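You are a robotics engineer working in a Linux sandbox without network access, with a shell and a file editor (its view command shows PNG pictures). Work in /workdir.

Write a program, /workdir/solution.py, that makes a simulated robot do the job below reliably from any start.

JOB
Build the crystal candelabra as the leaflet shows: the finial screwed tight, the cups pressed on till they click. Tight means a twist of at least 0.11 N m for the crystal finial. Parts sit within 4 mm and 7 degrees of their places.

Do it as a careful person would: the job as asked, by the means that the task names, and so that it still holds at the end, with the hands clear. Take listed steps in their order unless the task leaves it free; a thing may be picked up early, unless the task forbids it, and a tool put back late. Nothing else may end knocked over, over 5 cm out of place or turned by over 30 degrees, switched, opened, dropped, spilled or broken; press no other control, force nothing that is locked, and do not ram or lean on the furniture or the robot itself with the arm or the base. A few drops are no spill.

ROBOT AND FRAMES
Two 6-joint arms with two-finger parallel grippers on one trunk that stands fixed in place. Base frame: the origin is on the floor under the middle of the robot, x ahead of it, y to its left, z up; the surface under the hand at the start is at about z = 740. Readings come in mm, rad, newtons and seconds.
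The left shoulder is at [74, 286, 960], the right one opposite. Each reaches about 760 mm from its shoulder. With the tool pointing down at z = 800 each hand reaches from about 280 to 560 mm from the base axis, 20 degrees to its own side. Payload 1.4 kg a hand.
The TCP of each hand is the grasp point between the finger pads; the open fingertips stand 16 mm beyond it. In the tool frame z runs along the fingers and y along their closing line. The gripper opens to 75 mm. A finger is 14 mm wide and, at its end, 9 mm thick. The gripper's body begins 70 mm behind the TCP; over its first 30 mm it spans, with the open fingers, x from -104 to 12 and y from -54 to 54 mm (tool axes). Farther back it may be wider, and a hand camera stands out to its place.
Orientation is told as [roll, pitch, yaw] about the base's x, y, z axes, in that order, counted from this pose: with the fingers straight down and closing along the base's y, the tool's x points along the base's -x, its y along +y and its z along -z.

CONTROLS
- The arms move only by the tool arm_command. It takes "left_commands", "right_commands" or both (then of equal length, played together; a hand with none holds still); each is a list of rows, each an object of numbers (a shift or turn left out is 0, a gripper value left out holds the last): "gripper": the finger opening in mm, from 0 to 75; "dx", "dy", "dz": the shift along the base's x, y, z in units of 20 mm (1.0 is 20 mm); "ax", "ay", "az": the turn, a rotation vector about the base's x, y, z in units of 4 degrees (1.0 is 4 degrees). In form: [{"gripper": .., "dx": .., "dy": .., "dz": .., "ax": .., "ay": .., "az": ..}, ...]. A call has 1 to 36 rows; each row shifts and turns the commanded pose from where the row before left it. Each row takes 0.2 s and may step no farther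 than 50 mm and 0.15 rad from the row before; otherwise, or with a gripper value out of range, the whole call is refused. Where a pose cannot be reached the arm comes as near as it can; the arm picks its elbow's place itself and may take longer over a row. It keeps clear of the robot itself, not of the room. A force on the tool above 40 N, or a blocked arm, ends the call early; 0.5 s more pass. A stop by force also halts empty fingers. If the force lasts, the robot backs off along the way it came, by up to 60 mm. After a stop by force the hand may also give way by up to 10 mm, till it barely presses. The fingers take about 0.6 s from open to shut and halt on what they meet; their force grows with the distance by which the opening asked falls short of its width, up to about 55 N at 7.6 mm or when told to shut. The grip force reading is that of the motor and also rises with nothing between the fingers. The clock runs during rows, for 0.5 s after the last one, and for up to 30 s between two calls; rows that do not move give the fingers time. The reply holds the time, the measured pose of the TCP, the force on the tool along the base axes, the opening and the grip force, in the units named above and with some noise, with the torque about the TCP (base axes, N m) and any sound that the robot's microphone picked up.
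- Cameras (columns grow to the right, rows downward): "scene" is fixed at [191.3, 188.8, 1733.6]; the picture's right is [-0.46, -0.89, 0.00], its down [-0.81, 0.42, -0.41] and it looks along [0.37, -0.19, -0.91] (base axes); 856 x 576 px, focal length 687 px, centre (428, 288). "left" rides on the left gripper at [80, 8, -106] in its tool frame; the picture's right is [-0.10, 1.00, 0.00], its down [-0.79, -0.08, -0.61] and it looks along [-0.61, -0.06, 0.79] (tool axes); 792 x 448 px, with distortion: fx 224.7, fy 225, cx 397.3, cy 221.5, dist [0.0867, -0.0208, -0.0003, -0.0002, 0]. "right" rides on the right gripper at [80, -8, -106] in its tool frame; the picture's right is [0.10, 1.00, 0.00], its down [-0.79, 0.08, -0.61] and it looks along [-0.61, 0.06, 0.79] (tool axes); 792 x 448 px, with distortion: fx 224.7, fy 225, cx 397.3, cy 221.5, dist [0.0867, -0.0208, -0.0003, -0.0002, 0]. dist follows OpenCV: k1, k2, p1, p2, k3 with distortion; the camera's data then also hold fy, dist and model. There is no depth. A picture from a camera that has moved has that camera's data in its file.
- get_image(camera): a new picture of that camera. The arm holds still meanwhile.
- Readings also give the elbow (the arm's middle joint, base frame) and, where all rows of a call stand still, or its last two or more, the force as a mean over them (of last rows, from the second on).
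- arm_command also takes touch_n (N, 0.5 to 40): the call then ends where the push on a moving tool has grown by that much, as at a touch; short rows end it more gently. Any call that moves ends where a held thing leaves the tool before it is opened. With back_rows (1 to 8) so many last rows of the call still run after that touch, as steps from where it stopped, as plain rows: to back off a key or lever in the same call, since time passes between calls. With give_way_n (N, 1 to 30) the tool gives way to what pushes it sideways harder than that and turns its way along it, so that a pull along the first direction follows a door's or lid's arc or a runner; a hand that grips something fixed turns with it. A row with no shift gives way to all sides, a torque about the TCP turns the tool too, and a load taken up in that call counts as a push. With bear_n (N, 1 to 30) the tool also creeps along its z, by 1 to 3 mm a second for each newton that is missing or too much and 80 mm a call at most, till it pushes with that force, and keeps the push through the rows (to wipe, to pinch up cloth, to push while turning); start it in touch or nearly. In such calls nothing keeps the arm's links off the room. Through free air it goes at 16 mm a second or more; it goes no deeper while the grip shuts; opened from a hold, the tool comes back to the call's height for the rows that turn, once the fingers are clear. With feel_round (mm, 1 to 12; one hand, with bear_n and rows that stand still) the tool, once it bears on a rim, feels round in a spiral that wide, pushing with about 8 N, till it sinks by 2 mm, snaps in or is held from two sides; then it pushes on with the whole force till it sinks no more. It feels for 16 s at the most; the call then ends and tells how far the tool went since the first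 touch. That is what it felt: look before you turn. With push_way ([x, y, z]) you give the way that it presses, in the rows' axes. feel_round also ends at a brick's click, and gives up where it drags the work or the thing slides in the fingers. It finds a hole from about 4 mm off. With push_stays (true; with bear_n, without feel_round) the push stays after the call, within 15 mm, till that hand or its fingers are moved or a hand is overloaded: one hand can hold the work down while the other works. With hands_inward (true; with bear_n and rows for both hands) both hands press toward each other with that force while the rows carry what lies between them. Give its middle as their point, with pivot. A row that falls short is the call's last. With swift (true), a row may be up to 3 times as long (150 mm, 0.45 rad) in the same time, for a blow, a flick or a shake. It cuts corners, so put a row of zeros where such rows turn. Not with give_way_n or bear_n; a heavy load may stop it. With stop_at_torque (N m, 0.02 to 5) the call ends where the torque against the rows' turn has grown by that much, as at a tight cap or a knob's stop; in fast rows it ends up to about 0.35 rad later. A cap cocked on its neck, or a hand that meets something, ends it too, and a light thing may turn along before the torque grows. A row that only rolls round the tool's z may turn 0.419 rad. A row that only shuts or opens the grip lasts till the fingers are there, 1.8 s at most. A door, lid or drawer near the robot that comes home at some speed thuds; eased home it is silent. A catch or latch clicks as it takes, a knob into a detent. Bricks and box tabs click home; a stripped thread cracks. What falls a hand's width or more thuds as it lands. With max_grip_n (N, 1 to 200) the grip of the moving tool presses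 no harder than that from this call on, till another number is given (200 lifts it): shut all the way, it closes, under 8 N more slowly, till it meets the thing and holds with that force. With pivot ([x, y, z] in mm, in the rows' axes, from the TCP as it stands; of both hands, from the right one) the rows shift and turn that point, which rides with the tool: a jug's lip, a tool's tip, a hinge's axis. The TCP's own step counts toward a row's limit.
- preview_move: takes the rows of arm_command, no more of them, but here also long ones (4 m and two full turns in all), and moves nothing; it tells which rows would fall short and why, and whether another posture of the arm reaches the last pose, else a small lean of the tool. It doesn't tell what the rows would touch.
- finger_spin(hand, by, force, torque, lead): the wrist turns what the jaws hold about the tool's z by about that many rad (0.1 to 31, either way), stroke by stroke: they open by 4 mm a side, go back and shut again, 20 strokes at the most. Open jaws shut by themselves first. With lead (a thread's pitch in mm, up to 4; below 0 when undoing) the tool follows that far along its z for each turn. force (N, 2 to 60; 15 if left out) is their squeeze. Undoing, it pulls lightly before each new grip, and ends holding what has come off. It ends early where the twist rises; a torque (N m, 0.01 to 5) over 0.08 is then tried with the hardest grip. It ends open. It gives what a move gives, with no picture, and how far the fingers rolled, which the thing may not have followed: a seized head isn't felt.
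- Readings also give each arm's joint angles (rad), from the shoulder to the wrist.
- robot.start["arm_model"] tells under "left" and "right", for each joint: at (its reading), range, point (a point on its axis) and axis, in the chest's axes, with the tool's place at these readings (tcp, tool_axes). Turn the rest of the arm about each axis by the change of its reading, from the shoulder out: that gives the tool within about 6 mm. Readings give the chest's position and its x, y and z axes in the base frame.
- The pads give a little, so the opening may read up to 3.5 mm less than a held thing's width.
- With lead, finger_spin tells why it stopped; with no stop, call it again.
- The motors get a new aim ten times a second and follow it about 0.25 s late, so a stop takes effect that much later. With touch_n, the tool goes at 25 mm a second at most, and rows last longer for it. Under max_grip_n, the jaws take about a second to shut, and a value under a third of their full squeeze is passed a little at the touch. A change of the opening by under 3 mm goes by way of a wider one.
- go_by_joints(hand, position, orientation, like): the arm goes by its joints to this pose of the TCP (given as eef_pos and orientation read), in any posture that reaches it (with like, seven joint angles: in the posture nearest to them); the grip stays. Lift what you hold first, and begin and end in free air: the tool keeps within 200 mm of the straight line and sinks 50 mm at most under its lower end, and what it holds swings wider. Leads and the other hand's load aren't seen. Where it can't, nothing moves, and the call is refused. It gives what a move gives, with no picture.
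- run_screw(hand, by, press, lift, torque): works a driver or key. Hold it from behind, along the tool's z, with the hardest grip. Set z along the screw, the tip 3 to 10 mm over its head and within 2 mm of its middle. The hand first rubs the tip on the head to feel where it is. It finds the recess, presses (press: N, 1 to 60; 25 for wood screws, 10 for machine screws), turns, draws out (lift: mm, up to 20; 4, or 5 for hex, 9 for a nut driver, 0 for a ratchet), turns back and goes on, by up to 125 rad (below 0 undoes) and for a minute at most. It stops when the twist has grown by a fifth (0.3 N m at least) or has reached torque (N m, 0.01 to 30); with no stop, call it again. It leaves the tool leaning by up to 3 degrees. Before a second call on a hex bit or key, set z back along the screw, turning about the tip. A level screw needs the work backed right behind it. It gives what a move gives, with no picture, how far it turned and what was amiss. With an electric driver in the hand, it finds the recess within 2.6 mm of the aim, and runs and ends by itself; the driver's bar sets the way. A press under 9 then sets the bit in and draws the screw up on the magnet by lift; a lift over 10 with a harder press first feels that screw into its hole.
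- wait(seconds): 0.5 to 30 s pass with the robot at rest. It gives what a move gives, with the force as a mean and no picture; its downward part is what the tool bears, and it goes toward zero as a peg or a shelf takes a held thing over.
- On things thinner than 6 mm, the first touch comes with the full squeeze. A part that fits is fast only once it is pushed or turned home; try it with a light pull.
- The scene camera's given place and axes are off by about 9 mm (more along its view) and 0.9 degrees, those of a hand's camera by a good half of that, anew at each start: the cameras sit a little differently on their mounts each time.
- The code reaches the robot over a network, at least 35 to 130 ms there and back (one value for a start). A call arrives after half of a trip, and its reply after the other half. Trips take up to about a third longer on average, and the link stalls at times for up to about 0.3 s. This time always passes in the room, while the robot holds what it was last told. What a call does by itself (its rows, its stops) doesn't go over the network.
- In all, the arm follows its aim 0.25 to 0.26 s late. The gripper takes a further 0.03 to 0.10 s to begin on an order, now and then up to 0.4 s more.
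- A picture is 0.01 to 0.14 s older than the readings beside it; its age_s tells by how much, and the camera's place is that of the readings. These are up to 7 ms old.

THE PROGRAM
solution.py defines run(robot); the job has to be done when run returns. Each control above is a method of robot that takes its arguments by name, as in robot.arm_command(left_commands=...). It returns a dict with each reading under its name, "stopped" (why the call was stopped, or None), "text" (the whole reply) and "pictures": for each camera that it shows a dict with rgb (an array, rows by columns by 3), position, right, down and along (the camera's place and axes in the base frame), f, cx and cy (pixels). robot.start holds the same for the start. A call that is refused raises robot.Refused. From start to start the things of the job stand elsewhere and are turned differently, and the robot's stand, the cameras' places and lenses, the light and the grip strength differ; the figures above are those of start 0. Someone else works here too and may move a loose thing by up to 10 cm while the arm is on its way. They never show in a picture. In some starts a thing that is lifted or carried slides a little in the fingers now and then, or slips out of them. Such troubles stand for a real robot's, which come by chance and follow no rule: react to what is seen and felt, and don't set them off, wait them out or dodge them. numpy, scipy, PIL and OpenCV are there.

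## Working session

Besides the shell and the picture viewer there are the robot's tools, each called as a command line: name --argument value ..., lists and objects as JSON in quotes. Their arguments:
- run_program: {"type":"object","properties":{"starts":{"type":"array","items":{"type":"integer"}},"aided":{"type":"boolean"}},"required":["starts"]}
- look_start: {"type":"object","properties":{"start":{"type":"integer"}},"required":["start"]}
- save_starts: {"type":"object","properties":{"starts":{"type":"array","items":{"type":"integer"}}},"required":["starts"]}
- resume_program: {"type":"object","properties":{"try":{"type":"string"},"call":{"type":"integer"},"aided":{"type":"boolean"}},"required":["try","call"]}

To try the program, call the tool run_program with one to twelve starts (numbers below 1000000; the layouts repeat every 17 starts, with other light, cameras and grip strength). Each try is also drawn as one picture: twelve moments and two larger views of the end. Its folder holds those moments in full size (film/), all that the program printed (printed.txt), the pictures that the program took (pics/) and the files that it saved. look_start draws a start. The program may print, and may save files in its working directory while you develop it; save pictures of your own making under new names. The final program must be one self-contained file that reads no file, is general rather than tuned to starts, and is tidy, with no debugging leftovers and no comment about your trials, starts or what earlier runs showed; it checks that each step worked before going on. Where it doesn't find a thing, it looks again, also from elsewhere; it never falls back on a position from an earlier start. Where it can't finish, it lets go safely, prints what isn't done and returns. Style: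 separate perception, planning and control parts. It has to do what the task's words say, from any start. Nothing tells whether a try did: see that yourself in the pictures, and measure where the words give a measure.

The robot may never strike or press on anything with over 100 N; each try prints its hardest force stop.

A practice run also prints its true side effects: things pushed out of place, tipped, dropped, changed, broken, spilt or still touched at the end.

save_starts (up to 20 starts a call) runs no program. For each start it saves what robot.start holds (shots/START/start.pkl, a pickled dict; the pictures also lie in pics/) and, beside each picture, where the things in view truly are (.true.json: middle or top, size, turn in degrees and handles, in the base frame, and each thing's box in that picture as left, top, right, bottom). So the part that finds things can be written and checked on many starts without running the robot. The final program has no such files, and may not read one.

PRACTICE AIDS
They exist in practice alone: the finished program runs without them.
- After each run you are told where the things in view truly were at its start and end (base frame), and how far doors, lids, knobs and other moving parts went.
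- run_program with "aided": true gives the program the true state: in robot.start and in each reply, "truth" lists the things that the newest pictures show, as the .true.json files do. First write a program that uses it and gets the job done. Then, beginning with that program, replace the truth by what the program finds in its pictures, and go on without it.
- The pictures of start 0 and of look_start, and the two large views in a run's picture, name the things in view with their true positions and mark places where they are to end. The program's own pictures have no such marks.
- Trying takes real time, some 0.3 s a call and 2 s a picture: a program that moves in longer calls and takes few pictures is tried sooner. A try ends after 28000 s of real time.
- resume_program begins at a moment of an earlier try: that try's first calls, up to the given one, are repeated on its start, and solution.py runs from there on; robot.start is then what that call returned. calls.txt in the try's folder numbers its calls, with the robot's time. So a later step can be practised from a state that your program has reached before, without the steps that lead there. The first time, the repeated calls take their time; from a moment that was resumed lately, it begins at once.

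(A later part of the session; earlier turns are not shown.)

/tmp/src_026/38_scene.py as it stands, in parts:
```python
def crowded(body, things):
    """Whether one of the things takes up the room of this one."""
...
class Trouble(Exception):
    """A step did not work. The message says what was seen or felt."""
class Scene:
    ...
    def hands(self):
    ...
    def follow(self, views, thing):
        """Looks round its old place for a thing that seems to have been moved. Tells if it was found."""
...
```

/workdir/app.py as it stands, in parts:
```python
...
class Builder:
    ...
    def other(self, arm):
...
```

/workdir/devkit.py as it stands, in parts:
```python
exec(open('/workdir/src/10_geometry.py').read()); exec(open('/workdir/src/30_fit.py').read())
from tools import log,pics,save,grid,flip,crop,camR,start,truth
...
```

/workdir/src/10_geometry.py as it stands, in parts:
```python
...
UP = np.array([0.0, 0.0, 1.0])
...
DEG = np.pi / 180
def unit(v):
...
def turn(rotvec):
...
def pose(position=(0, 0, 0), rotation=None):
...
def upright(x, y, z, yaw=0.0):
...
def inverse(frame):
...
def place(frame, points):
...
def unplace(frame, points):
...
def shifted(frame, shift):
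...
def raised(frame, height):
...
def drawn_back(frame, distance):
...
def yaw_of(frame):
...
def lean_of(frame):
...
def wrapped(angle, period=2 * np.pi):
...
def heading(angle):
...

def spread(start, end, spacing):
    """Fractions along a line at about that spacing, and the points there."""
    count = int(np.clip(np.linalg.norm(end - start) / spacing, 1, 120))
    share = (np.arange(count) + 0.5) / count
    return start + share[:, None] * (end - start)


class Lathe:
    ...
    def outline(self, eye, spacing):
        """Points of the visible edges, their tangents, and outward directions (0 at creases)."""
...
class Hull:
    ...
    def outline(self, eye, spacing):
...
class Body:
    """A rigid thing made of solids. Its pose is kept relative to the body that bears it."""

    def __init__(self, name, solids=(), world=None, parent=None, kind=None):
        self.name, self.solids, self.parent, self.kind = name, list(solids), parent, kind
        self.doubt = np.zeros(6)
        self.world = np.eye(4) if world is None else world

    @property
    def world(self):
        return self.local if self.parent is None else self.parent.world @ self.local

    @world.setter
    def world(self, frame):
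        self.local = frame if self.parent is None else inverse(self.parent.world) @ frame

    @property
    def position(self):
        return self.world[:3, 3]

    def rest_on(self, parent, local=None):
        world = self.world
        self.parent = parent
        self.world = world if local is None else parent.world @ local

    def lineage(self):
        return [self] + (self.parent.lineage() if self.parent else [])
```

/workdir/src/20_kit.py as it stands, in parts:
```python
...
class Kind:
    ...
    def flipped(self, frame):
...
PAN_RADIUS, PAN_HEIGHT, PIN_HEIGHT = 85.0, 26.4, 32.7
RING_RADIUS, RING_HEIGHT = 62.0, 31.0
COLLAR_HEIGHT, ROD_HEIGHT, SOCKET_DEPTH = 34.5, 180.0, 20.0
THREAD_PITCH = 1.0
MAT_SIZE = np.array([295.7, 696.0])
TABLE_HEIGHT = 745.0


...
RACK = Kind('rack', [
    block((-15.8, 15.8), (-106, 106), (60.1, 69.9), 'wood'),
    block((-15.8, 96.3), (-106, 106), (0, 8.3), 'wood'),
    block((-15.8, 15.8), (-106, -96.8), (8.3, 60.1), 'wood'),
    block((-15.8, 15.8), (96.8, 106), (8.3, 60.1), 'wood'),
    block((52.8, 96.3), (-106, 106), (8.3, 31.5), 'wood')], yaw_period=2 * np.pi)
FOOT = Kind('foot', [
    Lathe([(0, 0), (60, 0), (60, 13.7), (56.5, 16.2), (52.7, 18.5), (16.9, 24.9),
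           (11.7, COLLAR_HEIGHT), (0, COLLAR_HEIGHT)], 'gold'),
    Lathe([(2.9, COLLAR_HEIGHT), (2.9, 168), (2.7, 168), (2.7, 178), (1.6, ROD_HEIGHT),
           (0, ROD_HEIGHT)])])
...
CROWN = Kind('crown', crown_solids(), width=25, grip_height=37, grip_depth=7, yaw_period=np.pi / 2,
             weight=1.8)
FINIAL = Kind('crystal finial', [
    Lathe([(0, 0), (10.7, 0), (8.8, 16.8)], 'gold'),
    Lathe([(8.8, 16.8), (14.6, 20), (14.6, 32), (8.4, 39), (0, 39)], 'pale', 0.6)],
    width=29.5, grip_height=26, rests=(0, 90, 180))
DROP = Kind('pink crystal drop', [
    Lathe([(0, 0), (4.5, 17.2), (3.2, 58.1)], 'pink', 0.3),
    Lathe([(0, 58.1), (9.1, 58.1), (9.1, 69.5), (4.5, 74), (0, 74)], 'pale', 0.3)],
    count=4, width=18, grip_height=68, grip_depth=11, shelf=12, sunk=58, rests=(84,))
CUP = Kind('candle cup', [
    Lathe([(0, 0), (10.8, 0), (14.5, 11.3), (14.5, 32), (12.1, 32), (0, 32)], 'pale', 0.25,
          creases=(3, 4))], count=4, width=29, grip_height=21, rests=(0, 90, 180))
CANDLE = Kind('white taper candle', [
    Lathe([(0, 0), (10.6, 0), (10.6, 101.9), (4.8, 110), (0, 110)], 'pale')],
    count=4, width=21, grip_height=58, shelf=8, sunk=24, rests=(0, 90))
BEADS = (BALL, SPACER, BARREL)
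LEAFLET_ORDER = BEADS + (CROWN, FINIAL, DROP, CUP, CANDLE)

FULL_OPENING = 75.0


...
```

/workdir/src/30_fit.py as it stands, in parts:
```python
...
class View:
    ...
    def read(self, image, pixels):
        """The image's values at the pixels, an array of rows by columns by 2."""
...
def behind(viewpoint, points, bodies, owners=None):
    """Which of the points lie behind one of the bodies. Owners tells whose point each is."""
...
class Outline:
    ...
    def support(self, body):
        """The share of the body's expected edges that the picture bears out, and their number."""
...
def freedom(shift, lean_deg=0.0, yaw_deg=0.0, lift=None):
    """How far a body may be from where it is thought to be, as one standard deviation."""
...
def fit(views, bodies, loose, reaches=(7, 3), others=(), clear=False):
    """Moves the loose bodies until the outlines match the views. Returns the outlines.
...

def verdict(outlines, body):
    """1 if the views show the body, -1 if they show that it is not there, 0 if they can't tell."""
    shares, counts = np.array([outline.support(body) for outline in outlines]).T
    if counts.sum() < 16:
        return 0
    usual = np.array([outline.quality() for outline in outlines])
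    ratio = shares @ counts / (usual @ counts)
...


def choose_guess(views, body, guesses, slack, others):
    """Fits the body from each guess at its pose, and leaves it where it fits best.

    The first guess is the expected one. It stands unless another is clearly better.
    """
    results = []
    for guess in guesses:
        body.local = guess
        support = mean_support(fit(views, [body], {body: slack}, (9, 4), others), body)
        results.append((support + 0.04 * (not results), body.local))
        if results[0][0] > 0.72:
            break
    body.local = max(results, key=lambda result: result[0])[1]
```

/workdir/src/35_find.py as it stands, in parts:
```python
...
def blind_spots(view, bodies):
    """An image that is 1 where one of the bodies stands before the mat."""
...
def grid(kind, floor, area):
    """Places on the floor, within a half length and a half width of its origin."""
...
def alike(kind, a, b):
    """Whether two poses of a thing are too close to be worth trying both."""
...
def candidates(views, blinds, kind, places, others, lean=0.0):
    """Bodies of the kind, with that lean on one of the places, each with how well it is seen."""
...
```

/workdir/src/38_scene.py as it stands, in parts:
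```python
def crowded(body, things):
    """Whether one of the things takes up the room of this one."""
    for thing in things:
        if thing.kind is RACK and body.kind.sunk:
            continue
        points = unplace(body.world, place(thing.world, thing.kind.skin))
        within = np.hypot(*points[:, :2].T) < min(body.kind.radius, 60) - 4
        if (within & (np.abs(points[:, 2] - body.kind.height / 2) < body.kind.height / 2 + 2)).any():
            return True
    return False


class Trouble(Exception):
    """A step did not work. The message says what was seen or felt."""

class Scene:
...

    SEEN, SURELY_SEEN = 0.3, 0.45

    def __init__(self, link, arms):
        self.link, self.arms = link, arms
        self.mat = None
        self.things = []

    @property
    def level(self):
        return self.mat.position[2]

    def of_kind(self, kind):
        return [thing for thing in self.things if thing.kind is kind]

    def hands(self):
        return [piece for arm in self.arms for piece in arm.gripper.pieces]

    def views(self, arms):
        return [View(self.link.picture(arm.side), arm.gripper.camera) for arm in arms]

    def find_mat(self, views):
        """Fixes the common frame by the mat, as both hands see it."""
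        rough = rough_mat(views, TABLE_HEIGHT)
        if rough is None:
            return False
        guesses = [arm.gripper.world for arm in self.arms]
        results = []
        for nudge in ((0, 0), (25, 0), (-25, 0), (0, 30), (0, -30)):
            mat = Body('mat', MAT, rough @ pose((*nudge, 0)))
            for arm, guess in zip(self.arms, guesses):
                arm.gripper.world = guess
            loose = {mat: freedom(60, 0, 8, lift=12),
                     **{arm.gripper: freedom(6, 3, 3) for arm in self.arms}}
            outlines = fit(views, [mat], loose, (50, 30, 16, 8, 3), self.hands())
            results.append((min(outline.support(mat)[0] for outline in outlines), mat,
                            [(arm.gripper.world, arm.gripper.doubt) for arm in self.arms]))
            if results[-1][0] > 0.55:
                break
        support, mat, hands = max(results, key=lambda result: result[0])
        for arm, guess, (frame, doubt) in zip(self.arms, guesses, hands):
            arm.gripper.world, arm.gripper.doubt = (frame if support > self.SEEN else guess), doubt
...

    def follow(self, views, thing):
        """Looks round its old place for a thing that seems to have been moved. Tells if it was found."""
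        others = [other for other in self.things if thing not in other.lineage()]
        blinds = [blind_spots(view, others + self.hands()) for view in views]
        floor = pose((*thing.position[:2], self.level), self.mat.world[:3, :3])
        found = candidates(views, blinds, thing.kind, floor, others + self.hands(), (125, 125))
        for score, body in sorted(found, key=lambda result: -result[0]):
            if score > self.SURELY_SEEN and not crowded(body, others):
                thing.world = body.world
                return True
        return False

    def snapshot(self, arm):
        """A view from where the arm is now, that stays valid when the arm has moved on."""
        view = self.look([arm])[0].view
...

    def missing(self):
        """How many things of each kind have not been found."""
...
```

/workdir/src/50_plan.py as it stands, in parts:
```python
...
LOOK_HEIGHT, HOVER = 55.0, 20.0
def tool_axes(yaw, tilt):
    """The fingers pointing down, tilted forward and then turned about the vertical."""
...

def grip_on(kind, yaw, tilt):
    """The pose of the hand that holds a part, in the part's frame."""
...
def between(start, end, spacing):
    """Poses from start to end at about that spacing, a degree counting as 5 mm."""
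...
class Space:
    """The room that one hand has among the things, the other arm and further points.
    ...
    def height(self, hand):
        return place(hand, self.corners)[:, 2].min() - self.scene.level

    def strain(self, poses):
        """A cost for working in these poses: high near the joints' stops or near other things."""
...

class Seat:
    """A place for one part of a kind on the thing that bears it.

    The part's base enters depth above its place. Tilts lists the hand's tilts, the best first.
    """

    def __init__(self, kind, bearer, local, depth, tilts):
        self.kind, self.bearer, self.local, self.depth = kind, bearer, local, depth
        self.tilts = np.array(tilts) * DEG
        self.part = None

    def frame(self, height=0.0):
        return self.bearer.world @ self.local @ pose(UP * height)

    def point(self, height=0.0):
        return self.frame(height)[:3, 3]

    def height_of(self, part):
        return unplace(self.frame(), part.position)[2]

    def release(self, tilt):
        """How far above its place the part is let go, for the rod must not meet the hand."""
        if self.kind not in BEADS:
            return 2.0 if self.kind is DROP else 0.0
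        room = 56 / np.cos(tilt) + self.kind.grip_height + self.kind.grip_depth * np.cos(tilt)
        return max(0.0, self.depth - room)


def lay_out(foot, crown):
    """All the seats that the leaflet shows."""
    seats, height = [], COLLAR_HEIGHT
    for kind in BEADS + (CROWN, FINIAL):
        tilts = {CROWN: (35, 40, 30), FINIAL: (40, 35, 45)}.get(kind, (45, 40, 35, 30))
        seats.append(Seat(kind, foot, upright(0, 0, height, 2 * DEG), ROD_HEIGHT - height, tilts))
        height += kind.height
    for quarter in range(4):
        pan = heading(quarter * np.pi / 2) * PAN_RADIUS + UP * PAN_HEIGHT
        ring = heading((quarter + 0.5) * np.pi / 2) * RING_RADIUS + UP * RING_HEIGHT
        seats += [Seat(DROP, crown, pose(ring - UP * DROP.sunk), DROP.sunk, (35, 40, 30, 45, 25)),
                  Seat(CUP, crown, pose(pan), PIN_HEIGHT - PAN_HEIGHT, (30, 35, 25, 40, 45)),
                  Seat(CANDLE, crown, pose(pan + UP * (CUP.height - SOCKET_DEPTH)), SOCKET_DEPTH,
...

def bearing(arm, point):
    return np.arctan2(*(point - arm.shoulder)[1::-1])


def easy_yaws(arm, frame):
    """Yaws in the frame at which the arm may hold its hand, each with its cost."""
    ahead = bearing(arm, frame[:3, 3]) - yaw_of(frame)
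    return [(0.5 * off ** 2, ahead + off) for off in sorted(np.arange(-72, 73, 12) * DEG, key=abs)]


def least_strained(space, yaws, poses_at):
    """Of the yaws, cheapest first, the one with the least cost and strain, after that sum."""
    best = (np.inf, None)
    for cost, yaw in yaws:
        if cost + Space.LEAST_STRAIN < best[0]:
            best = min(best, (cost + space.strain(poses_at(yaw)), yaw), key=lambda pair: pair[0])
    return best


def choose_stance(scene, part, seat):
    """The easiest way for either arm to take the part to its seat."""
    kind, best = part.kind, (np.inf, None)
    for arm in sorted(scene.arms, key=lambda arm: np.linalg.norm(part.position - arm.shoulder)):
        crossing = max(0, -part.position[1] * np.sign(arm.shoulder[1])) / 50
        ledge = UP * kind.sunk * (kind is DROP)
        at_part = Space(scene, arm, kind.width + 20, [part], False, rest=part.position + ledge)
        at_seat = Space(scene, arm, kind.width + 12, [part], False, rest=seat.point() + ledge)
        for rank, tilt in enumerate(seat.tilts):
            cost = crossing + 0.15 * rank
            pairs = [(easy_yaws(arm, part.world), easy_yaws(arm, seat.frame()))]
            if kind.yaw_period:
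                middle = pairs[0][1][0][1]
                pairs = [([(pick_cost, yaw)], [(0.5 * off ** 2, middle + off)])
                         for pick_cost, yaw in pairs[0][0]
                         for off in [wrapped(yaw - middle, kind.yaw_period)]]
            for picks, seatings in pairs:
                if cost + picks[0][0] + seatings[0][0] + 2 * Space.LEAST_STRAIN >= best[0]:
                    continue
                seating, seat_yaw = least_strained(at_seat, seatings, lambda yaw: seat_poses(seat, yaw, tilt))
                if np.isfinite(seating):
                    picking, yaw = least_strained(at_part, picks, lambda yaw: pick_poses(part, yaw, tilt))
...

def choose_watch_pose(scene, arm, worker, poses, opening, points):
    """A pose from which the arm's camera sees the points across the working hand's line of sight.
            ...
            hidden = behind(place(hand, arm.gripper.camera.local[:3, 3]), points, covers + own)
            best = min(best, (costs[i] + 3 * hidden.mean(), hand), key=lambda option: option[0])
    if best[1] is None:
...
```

```bash
cd /workdir && python3 - <<'EOF'
p='src/20_kit.py'; s=open(p).read()
s=s.replace('''MAT_SIZE = np.array([295.7, 696.0])
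TABLE_HEIGHT = 745.0
''','''MAT_SIZE, MAT_THICKNESS = np.array([295.7, 696.0]), 8.0
TABLE_HEIGHT = 745.0
''')
s=s.replace('''FULL_OPENING = 75.0
''','''
class Seat:
    """A place for one part of a kind on the thing that bears it.

    The part's base enters depth above its place. Tilts lists the hand's tilts, the best first.
    """

    def __init__(self, kind, bearer, local, depth, tilts=()):
        self.kind, self.bearer, self.local, self.depth = kind, bearer, local, depth
        self.tilts = np.array(tilts) * DEG

    def frame(self, height=0.0):
        return self.bearer.world @ raised(self.local, height)

    def point(self, height=0.0):
        return self.frame(height)[:3, 3]

    def height_of(self, part):
        return unplace(self.frame(), part.position)[2]


def leaflet_seats(foot, crown):
    seats, height = [], COLLAR_HEIGHT
    for kind in BEADS + (CROWN, FINIAL):
        tilts = {CROWN: (35, 40, 30), FINIAL: (40, 35, 45)}.get(kind, (45, 40, 35, 30))
        seats.append(Seat(kind, foot, upright(0, 0, height, 2 * DEG), ROD_HEIGHT - height, tilts))
        height += kind.height
    for quarter in range(4):
        pan = heading(quarter * np.pi / 2) * PAN_RADIUS + UP * PAN_HEIGHT
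        ring = heading((quarter + 0.5) * np.pi / 2) * RING_RADIUS + UP * RING_HEIGHT
        socket = pan + UP * (CUP.height - SOCKET_DEPTH)
        seats += [Seat(DROP, crown, pose(ring - UP * DROP.sunk), DROP.sunk, (35, 40, 30, 45, 25)),
                  Seat(CUP, crown, pose(pan), PIN_HEIGHT - PAN_HEIGHT, (30, 35, 25, 40, 45)),
                  Seat(CANDLE, crown, pose(socket), SOCKET_DEPTH, (50, 55, 45, 60, 40))]
    return seats


def rack_holes(rack):
    return [Seat(kind, rack, pose((x, y, kind.shelf)), kind.sunk)
            for kind, x in ((DROP, 0.0), (CANDLE, 75.0)) for y in (-82.5, -27.5, 27.5, 82.5)]


FULL_OPENING = 75.0
FINGERTIPS = np.array([(7, 0, 16), (-8, 0, 14)])
''')
open(p,'w').write(s)

p='src/10_geometry.py'; s=open(p).read()
s=s.replace('''    """A rigid thing made of solids. Its pose is kept relative to the body that bears it."""
''','''    """A rigid thing made of solids. Its pose is kept relative to the body that bears it.

    It is fixed if it can't come off that body any more.
    """
''')
s=s.replace("        self.doubt = np.zeros(6)\n        self.world","        self.doubt, self.fixed = np.zeros(6), False\n        self.world")
s=s.replace('''def spread(start''','''def first(pair):
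    return pair[0]


def spread(start''')
open(p,'w').write(s)

p='src/38_scene.py'; s=open(p).read()
a=s.index('def crowded'); b=s.index('class Trouble')
s='''def crowded(body, things):
    """Whether one of the things takes up the room of this one."""
    for thing in things:
        points = unplace(body.world, place(thing.world, thing.kind.skin))
        within = np.hypot(*points[:, :2].T) < min(body.kind.radius, 60) - 5
        if (within & (np.abs(points[:, 2] - body.kind.height / 2) < body.kind.height / 2 - 2)).any():
            return True
    return False


'''+s[b:]
a=s.index('    SEEN, SURELY_SEEN'); b=s.index('    def hands(self)')
s=s[:a]+'''    SEEN, SURELY_SEEN = 0.3, 0.45

    def __init__(self, link, arms):
        self.link, self.arms, self.mat = link, arms, None
        self.kit = [kind.body(np.eye(4)) for kind in (FOOT, RACK) + LEAFLET_ORDER
                    for _ in range(kind.count)]
        self.foot, self.rack, self.crown = (
            next(thing for thing in self.kit if thing.kind is kind) for kind in (FOOT, RACK, CROWN))
        self.seats, self.holes = leaflet_seats(self.foot, self.crown), rack_holes(self.rack)
        self.missing, self.refuted = list(self.kit), []

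    @property
    def things(self):
        """The things whose places are known."""
        missing = set(self.missing)
        return [thing for thing in self.kit if missing.isdisjoint(thing.lineage())]

    @property
    def level(self):
        return self.mat.position[2]

    def ground(self, points):
        """The height of the mat or the table under each of the points."""
        beside = (np.abs(unplace(self.mat.world, points)[:, :2]) > MAT_SIZE / 2 + 2).any(axis=1)
        return self.level - MAT_THICKNESS * beside

    def occupant(self, seat):
        for thing in self.kit:
            if thing.kind is seat.kind and thing.parent is seat.bearer and thing not in self.missing:
                if np.linalg.norm(thing.position - seat.point()) < 20:
                    return thing
        return None

    def unfinished(self):
        """The seats that lack their part, or whose part is yet to be made fast."""
        return [seat for seat in self.seats for part in [self.occupant(seat)]
                if not part or (seat.kind in (FINIAL, CUP) and not part.fixed)]

    def due(self):
        """The unfinished seats of the leaflet's first unfinished step."""
        seats = sorted(self.unfinished(), key=lambda seat: LEAFLET_ORDER.index(seat.kind))
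        return [seat for seat in seats if seat.kind is seats[0].kind]

    def spares(self, kind):
        return [thing for thing in self.things
                if thing.kind is kind and thing.parent in (None, self.rack)]

'''+s[b:]
a=s.index('    def follow(self'); b=s.index('    def snapshot')
s=s[:a]+'''    def follow(self, views, thing):
        """Looks round its old place for a thing that seems to have been moved. Tells if it was found."""
        if lean_of(thing.world) > 10 * DEG:
            return False
        others = [other for other in self.things if thing not in other.lineage()]
        floor = pose(thing.position, self.mat.world[:3, :3])
        found = self.strewn(views, thing.kind, [0], floor, (125, 125), others + self.hands())
        for score, body in sorted(found, key=first, reverse=True):
            if score > self.SURELY_SEEN and not crowded(body, others):
                self.adopt(thing, body)
                return True
        return False

'''+s[b:]
a=s.index('    def missing(self)')
s=s[:a]+'''    def strewn(self, views, kind, leans, floor, area, others):
        """Bodies of the kind that may lie within an area about the floor's origin, with scores."""
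        blinds = [blind_spots(view, others) for view in views]
        places = grid(kind, floor, area)
        places[:, 2] = self.ground(places)
        return [(score + 0.03 * (lean == 0), body) for lean in leans
                for score, body in candidates(views, blinds, kind, places, others, lean)]

    def seated(self, views, seat):
        """A body in the seat, after its score."""
        body = seat.kind.body(seat.frame())
        body.rest_on(seat.bearer)
        yaws = np.arange(0, seat.kind.yaw_period or 1e-6, 10 * DEG)
        guesses = [body.local @ upright(0, 0, 0, yaw) for yaw in yaws]
        slack = freedom(0.7, 0.7, 5 * (len(yaws) > 1), lift=3 if seat in self.seats else 0.3)
        return choose_guess(views, body, guesses, slack, self.things), body

    def take_stock(self, views, least, fallen):
        """Checks the loose things against the views, and seeks those that are missing.

        A find needs the least score. Only with fallen are things sought that are not upright.
        """
        for thing in self.kit:
            if thing in self.things and not thing.fixed and not isinstance(thing.parent, Gripper):
                others = [other for other in self.things if other is not thing]
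                outlines = fit(views, [thing], {thing: freedom(1, lift=0)}, (4, 3), others)
                if verdict(outlines, thing) and mean_support(outlines, thing) < self.SEEN:
                    self.lose(thing)
        for group in ((FOOT,), (RACK,), (CROWN,), (DROP, CANDLE), BEADS + (FINIAL, CUP)):
            found = []
            for kind in {thing.kind for thing in self.missing if thing.kind in group}:
                found += [self.seated(views, seat) for seat in self.holes + self.open_seats()
                          if seat.kind is kind and seat.bearer in self.things and not self.occupant(seat)]
                if fallen or not kind.sunk:
                    found += self.strewn(views, kind, kind.rests if fallen else [0], self.mat.world,
                                         MAT_SIZE / 2 + (110 if fallen else 40), self.things)
            found = [(score - self.discredit(body), body) for score, body in found]
            for score, body in sorted(found, key=first, reverse=True):
                thing = next((thing for thing in self.missing if thing.kind is body.kind), None)
                if thing and score > least and (body.parent or not crowded(body, self.things)):
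                    self.adopt(thing, body)

    def open_seats(self):
        """The seats that the work has got as far as, once a part has been taken."""
        due = self.due()
        stage = LEAFLET_ORDER.index(due[0].kind) if due else len(LEAFLET_ORDER)
        return [seat for seat in self.seats if LEAFLET_ORDER.index(seat.kind) <= stage]

    def discredit(self, body):
        """What it counts against a find that a closer look has shown nothing there before."""
        return 0.08 * sum(kind is body.kind and alike(kind, frame, body.world)
                          for kind, frame in self.refuted)

    def adopt(self, thing, body):
        """Takes the body that was found for the thing. The round foot keeps the mat's axes."""
        thing.parent = body.parent
        thing.world = pose(body.position, self.mat.world[:3, :3]) if thing is self.foot else body.world
        if thing in self.missing:
            self.missing.remove(thing)

    def lose(self, thing):
        if not isinstance(thing.parent, Gripper):
            self.refuted.append((thing.kind, thing.world))
        thing.rest_on(None)
        self.missing.append(thing)
'''
s=s.replace("results.append((min(outline.support(mat)[0]","results.append((min(outline.support(mat)[0]").replace("max(results, key=lambda result: result[0])","max(results, key=first)")
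open(p,'w').write(s)

p='src/30_fit.py'; s=open(p).read()
a=s.index('\n\n\n\ndef verdict'); 
s=s.replace('\n\n\n\n\ndef verdict','\n\n\ndef verdict')
s=s.replace('''    """Fits the body from each guess at its pose, and leaves it where it fits best.

    The first guess is the expected one. It stands unless another is clearly better.
    """''','''    """Fits the body from each guess at its pose, leaves it at the best and returns its support.

    The first guess is the expected one. It stands unless another is clearly better.
    """''')
s=s.replace('''        results.append((support + 0.04 * (not results), body.local))
        if results[0][0] > 0.72:
            break
    body.local = max(results, key=lambda result: result[0])[1]
def mean_support''','''        results.append((support + 0.04 * (not results), support, body.local))
        if results[0][0] > 0.72:
            break
    _, support, body.local = max(results, key=first)
    return support


def mean_support''')
s=s.replace("max(results, key=lambda result: result[0])","max(results, key=first)")
open(p,'w').write(s)

p='src/50_plan.py'; s=open(p).read()
s=s.replace('''def grip_on(kind''','''def yaw_and_tilt(hand):
    return np.arctan2(-hand[0, 1], hand[1, 1]), np.arctan2(-hand[2, 0], -hand[2, 2])


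def grip_on(kind''')
s=s.replace('''        return place(hand, self.corners)[:, 2].min() - self.scene.level
''','''        corners = place(hand, self.corners)
        return (corners[:, 2] - self.scene.ground(corners)).min()
''')
a=s.index('class Seat:'); b=s.index('def choose_watch_pose')
s=s[:a]+'''def bearing(arm, point):
    return np.arctan2(*(point - arm.shoulder)[1::-1])


def awkwardness(arm, hand):
    """A cost for how far the hand is turned away from the direction in which its arm reaches."""
    off = wrapped(yaw_and_tilt(hand)[0] - bearing(arm, hand[:3, 3]))
    return 0.5 * off ** 2 if abs(off) < 112 * DEG else np.inf


def least_strained(space, options, bound=np.inf):
    """Of the options, each a cost and poses, the one with the least sum of cost and strain."""
    best = (bound, None)
    for cost, poses in sorted(options, key=first):
        if cost + Space.LEAST_STRAIN < best[0]:
            best = min(best, (cost + space.strain(poses), poses), key=first)
    return best if best[1] else (np.inf, None)


def ledge_under(kind, point):
    """Where a part that stands or hangs with its base at the point is borne."""
    return point + UP * kind.sunk * (kind is DROP)


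def release_height(seat, grip):
    """How far above its place a part is let go. The hand must not meet the rod or the mat."""
    if seat.kind not in BEADS:
        return 2.0 if seat.kind is DROP else 0.0
    over_rod = seat.depth - grip[2, 3] - 56 / max(-grip[2, 2], 0.1)
    over_mat = 15 - seat.local[2, 3] - place(grip, (102, 0, -95))[2]
    return max(0.0, over_rod, over_mat)


def seating_space(scene, arm, part, seat):
    return Space(scene, arm, part.kind.width + 12, [part], False,
                 rest=ledge_under(part.kind, seat.point()))


def choose_seating(space, seat, grip):
    """The easiest poses through which a hand with that grip seats a part, after their cost."""
    if seat.kind.yaw_period:
        spins = np.arange(4) * seat.kind.yaw_period
    else:
        spins = (bearing(space.arm, seat.point()) - yaw_of(seat.frame()) - yaw_and_tilt(grip)[0]
                 + np.arange(-96, 97, 12) * DEG)
    options = []
    for spin in spins if 10 * DEG < yaw_and_tilt(grip)[1] < 108 * DEG else []:
        high, low = (seat.frame(height) @ upright(0, 0, 0, spin) @ grip
                     for height in (seat.depth + HOVER, release_height(seat, grip)))
        options.append((awkwardness(space.arm, low),
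                        [high, *between(high, low, 30), drawn_back(low, 45)]))
    return least_strained(space, options)


def settlings(kind, tilt):
    """Ways to set down a part that is held at that tilt: their cost, the hand's tilt and its turn.

    The best leave it upright, or else lying with its top away from the arm.
    """
    options = []
    for rest in {*kind.rests, *-kind.rests}:
        lying = abs(np.sin(rest)) > 0.1
        tolerance = 15 * DEG if lying else 32 * DEG * kind.radius / kind.height
        for hand_tilt in {np.clip(wrapped(tilt - rest), low * DEG, 45 * DEG) for low in (-30, -15)}:
            miss = wrapped(tilt - rest - hand_tilt) / tolerance
            for off in np.array([0, 50, -50, 100, -100]) * DEG:
                top = lying * wrapped(off + np.pi * (rest < 0))
                cost = 0.5 * rest ** 2 + 0.8 * top ** 2 + miss ** 2 + 0.3 * off ** 2
                options.append((cost, hand_tilt, off))
    return sorted(options)


def choose_set_down(scene, arm, part):
    """Poses through which the hand sets its part down on a free spot of the mat."""
    kind = part.kind
    taken = np.vstack([place(thing.world, thing.kind.skin) for thing in scene.things
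                       if thing is not part])
    options = []
    for spot in place(scene.mat.world, [(x, y, 0) for x in (-110, -70, -30, 40)
                                        for y in range(-300, 301, 40)]):
        room = np.hypot(*(taken - spot)[:, :2].T).min() - max(kind.radius, kind.height / 2)
        if room < 15 or np.linalg.norm((spot - arm.shoulder)[:2]) > 500:
            continue
        for cost, tilt, off in settlings(kind, yaw_and_tilt(inverse(part.local))[1])[:8]:
            hand = pose(rotation=tool_axes(bearing(arm, spot) + off, tilt))
            hand = shifted(hand, spot - place(hand @ part.local, UP * kind.height / 2))
            lowest = np.r_[place(hand @ part.local, kind.skin), place(hand, FINGERTIPS)][:, 2].min()
            hand = raised(hand, scene.level + 1.5 - lowest)
            cost += 60 / room + np.linalg.norm((spot - arm.shoulder)[:2]) / 200
            options.append((cost, [raised(hand, LOOK_HEIGHT), hand, drawn_back(hand, 45)]))
    poses = least_strained(Space(scene, arm, kind.width + 12, [part], False), options)[1]
    if poses is None:
        raise Trouble(f'there is no room to set the {part.name} down')
    return poses


def takings(arm, part, frame, tilt):
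    """Ways to take a part in that frame at that tilt against it: their cost and the hand's poses.

    The hand comes from above, or else from behind.
    """
    kind, on_end = part.kind, abs(frame[2, 2]) > 0.97
    x, y, _ = (heading(bearing(arm, frame[:3, 3])) if on_end else -UP) @ frame[:3, :3]
    floor = place(frame, kind.skin)[:, 2].min()
    lift = max(LOOK_HEIGHT, kind.sunk + 15 if part.parent else 0)
    options = []
    for yaw in np.arctan2(y, x) + np.arange(0, 360, 12 if on_end else 180) * DEG:
        hand = frame @ grip_on(kind, yaw, tilt)
        hand = raised(hand, max(0, floor + 1.5 - place(hand, FINGERTIPS)[:, 2].min()))
        cost, (yaw, hand_tilt) = awkwardness(arm, hand), yaw_and_tilt(hand)
        if np.isfinite(cost) and -38 * DEG < hand_tilt < 63 * DEG:
            ways = [(0, UP)] + [(1.5, unit(0.35 * UP - heading(yaw)))] * (part.parent is None)
            options += [(cost + extra, [shifted(hand, way * lift), shifted(hand, way * 25), hand])
                        for extra, way in ways]
    return options


def choose_taking(scene, parts, seat):
    """The easiest way for an arm to take one of the parts: arm, part, its frame, the hand's poses.

    A grip with which the hand can't seat the part is the last choice. It needs setting down.
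    """
    kind, best = seat.kind, (np.inf, None)
    tilts = [(0.15 * rank, tilt) for rank, tilt in enumerate(seat.tilts)]
    tilts += sorted((1.5 + min(abs(tilt - seat.tilts[0]), 1.5), tilt)
                    for tilt in np.arange(-180, 180, 10) * DEG)
    for order, part in enumerate(sorted(parts, key=lambda part: np.linalg.norm(part.position[:2]))):
        frames = [part.world] + [kind.flipped(part.world)] * (kind in BEADS)
        for arm in sorted(scene.arms, key=lambda arm: np.linalg.norm(part.position - arm.shoulder)):
            crossing = max(0, -part.position[1] * np.sign(arm.shoulder[1])) / 50
            rest = ledge_under(kind, part.position) if part.parent else None
            at_part = Space(scene, arm, kind.width + 20, [part], False, rest=rest)
            at_seat = seating_space(scene, arm, part, seat)
            for tilt_cost, tilt in tilts:
                cost = 2 * order + crossing + tilt_cost
                for frame in frames if cost + 2 * Space.LEAST_STRAIN < best[0] else []:
                    options = takings(arm, part, frame, tilt)
                    for group in [[option] for option in options] if kind.yaw_period else [options]:
                        taking, poses = least_strained(at_part, group, best[0] - cost - Space.LEAST_STRAIN)
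                        if poses:
                            seating = choose_seating(at_seat, seat, inverse(frame) @ poses[-1])[0]
                            total = cost + taking + min(seating, 10 + 2 * settlings(kind, tilt)[0][0])
                            best = min(best, (total, (arm, part, frame, poses)), key=first)
    if best[1] is None:
        raise Trouble(f'no hand can take the {kind.name}')
    return best[1]


'''+s[b:]
s=s.replace("key=lambda option: option[0])","key=first)")
open(p,'w').write(s)
EOF
grep -n "lambda" src/*.py | cut -c1-170
```

```text
src/30_fit.py:249:            for body, step in sorted(zip(loose, steps), key=lambda pair: -len(pair[0].lineage())):
src/35_find.py:15:    camera.local = pose(max(results, key=lambda result: result[0])[1][:3, 3], stated[:3, :3])
src/35_find.py:122:        main = max(kind.solids, key=lambda solid: solid.radius) if kind is FINIAL else kind.solids[0]
src/35_find.py:143:    return sorted(guesses, key=lambda guess: -guess[0])
src/38_scene.py:58:        seats = sorted(self.unfinished(), key=lambda seat: LEAFLET_ORDER.index(seat.kind))
src/50_plan.py:111:        ways = sorted(([ends[0], a, b, goal] for a in sides[0] for b in sides[1]), key=lambda way: sum(
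src/50_plan.py:263:    for order, part in enumerate(sorted(parts, key=lambda part: np.linalg.norm(part.position[:2]))):
src/50_plan.py:265:        for arm in sorted(scene.arms, key=lambda arm: np.linalg.norm(part.position - arm.shoulder)):
src/70_job.py:166:                       key=lambda thing: np.linalg.norm(thing.position[:2]))
```

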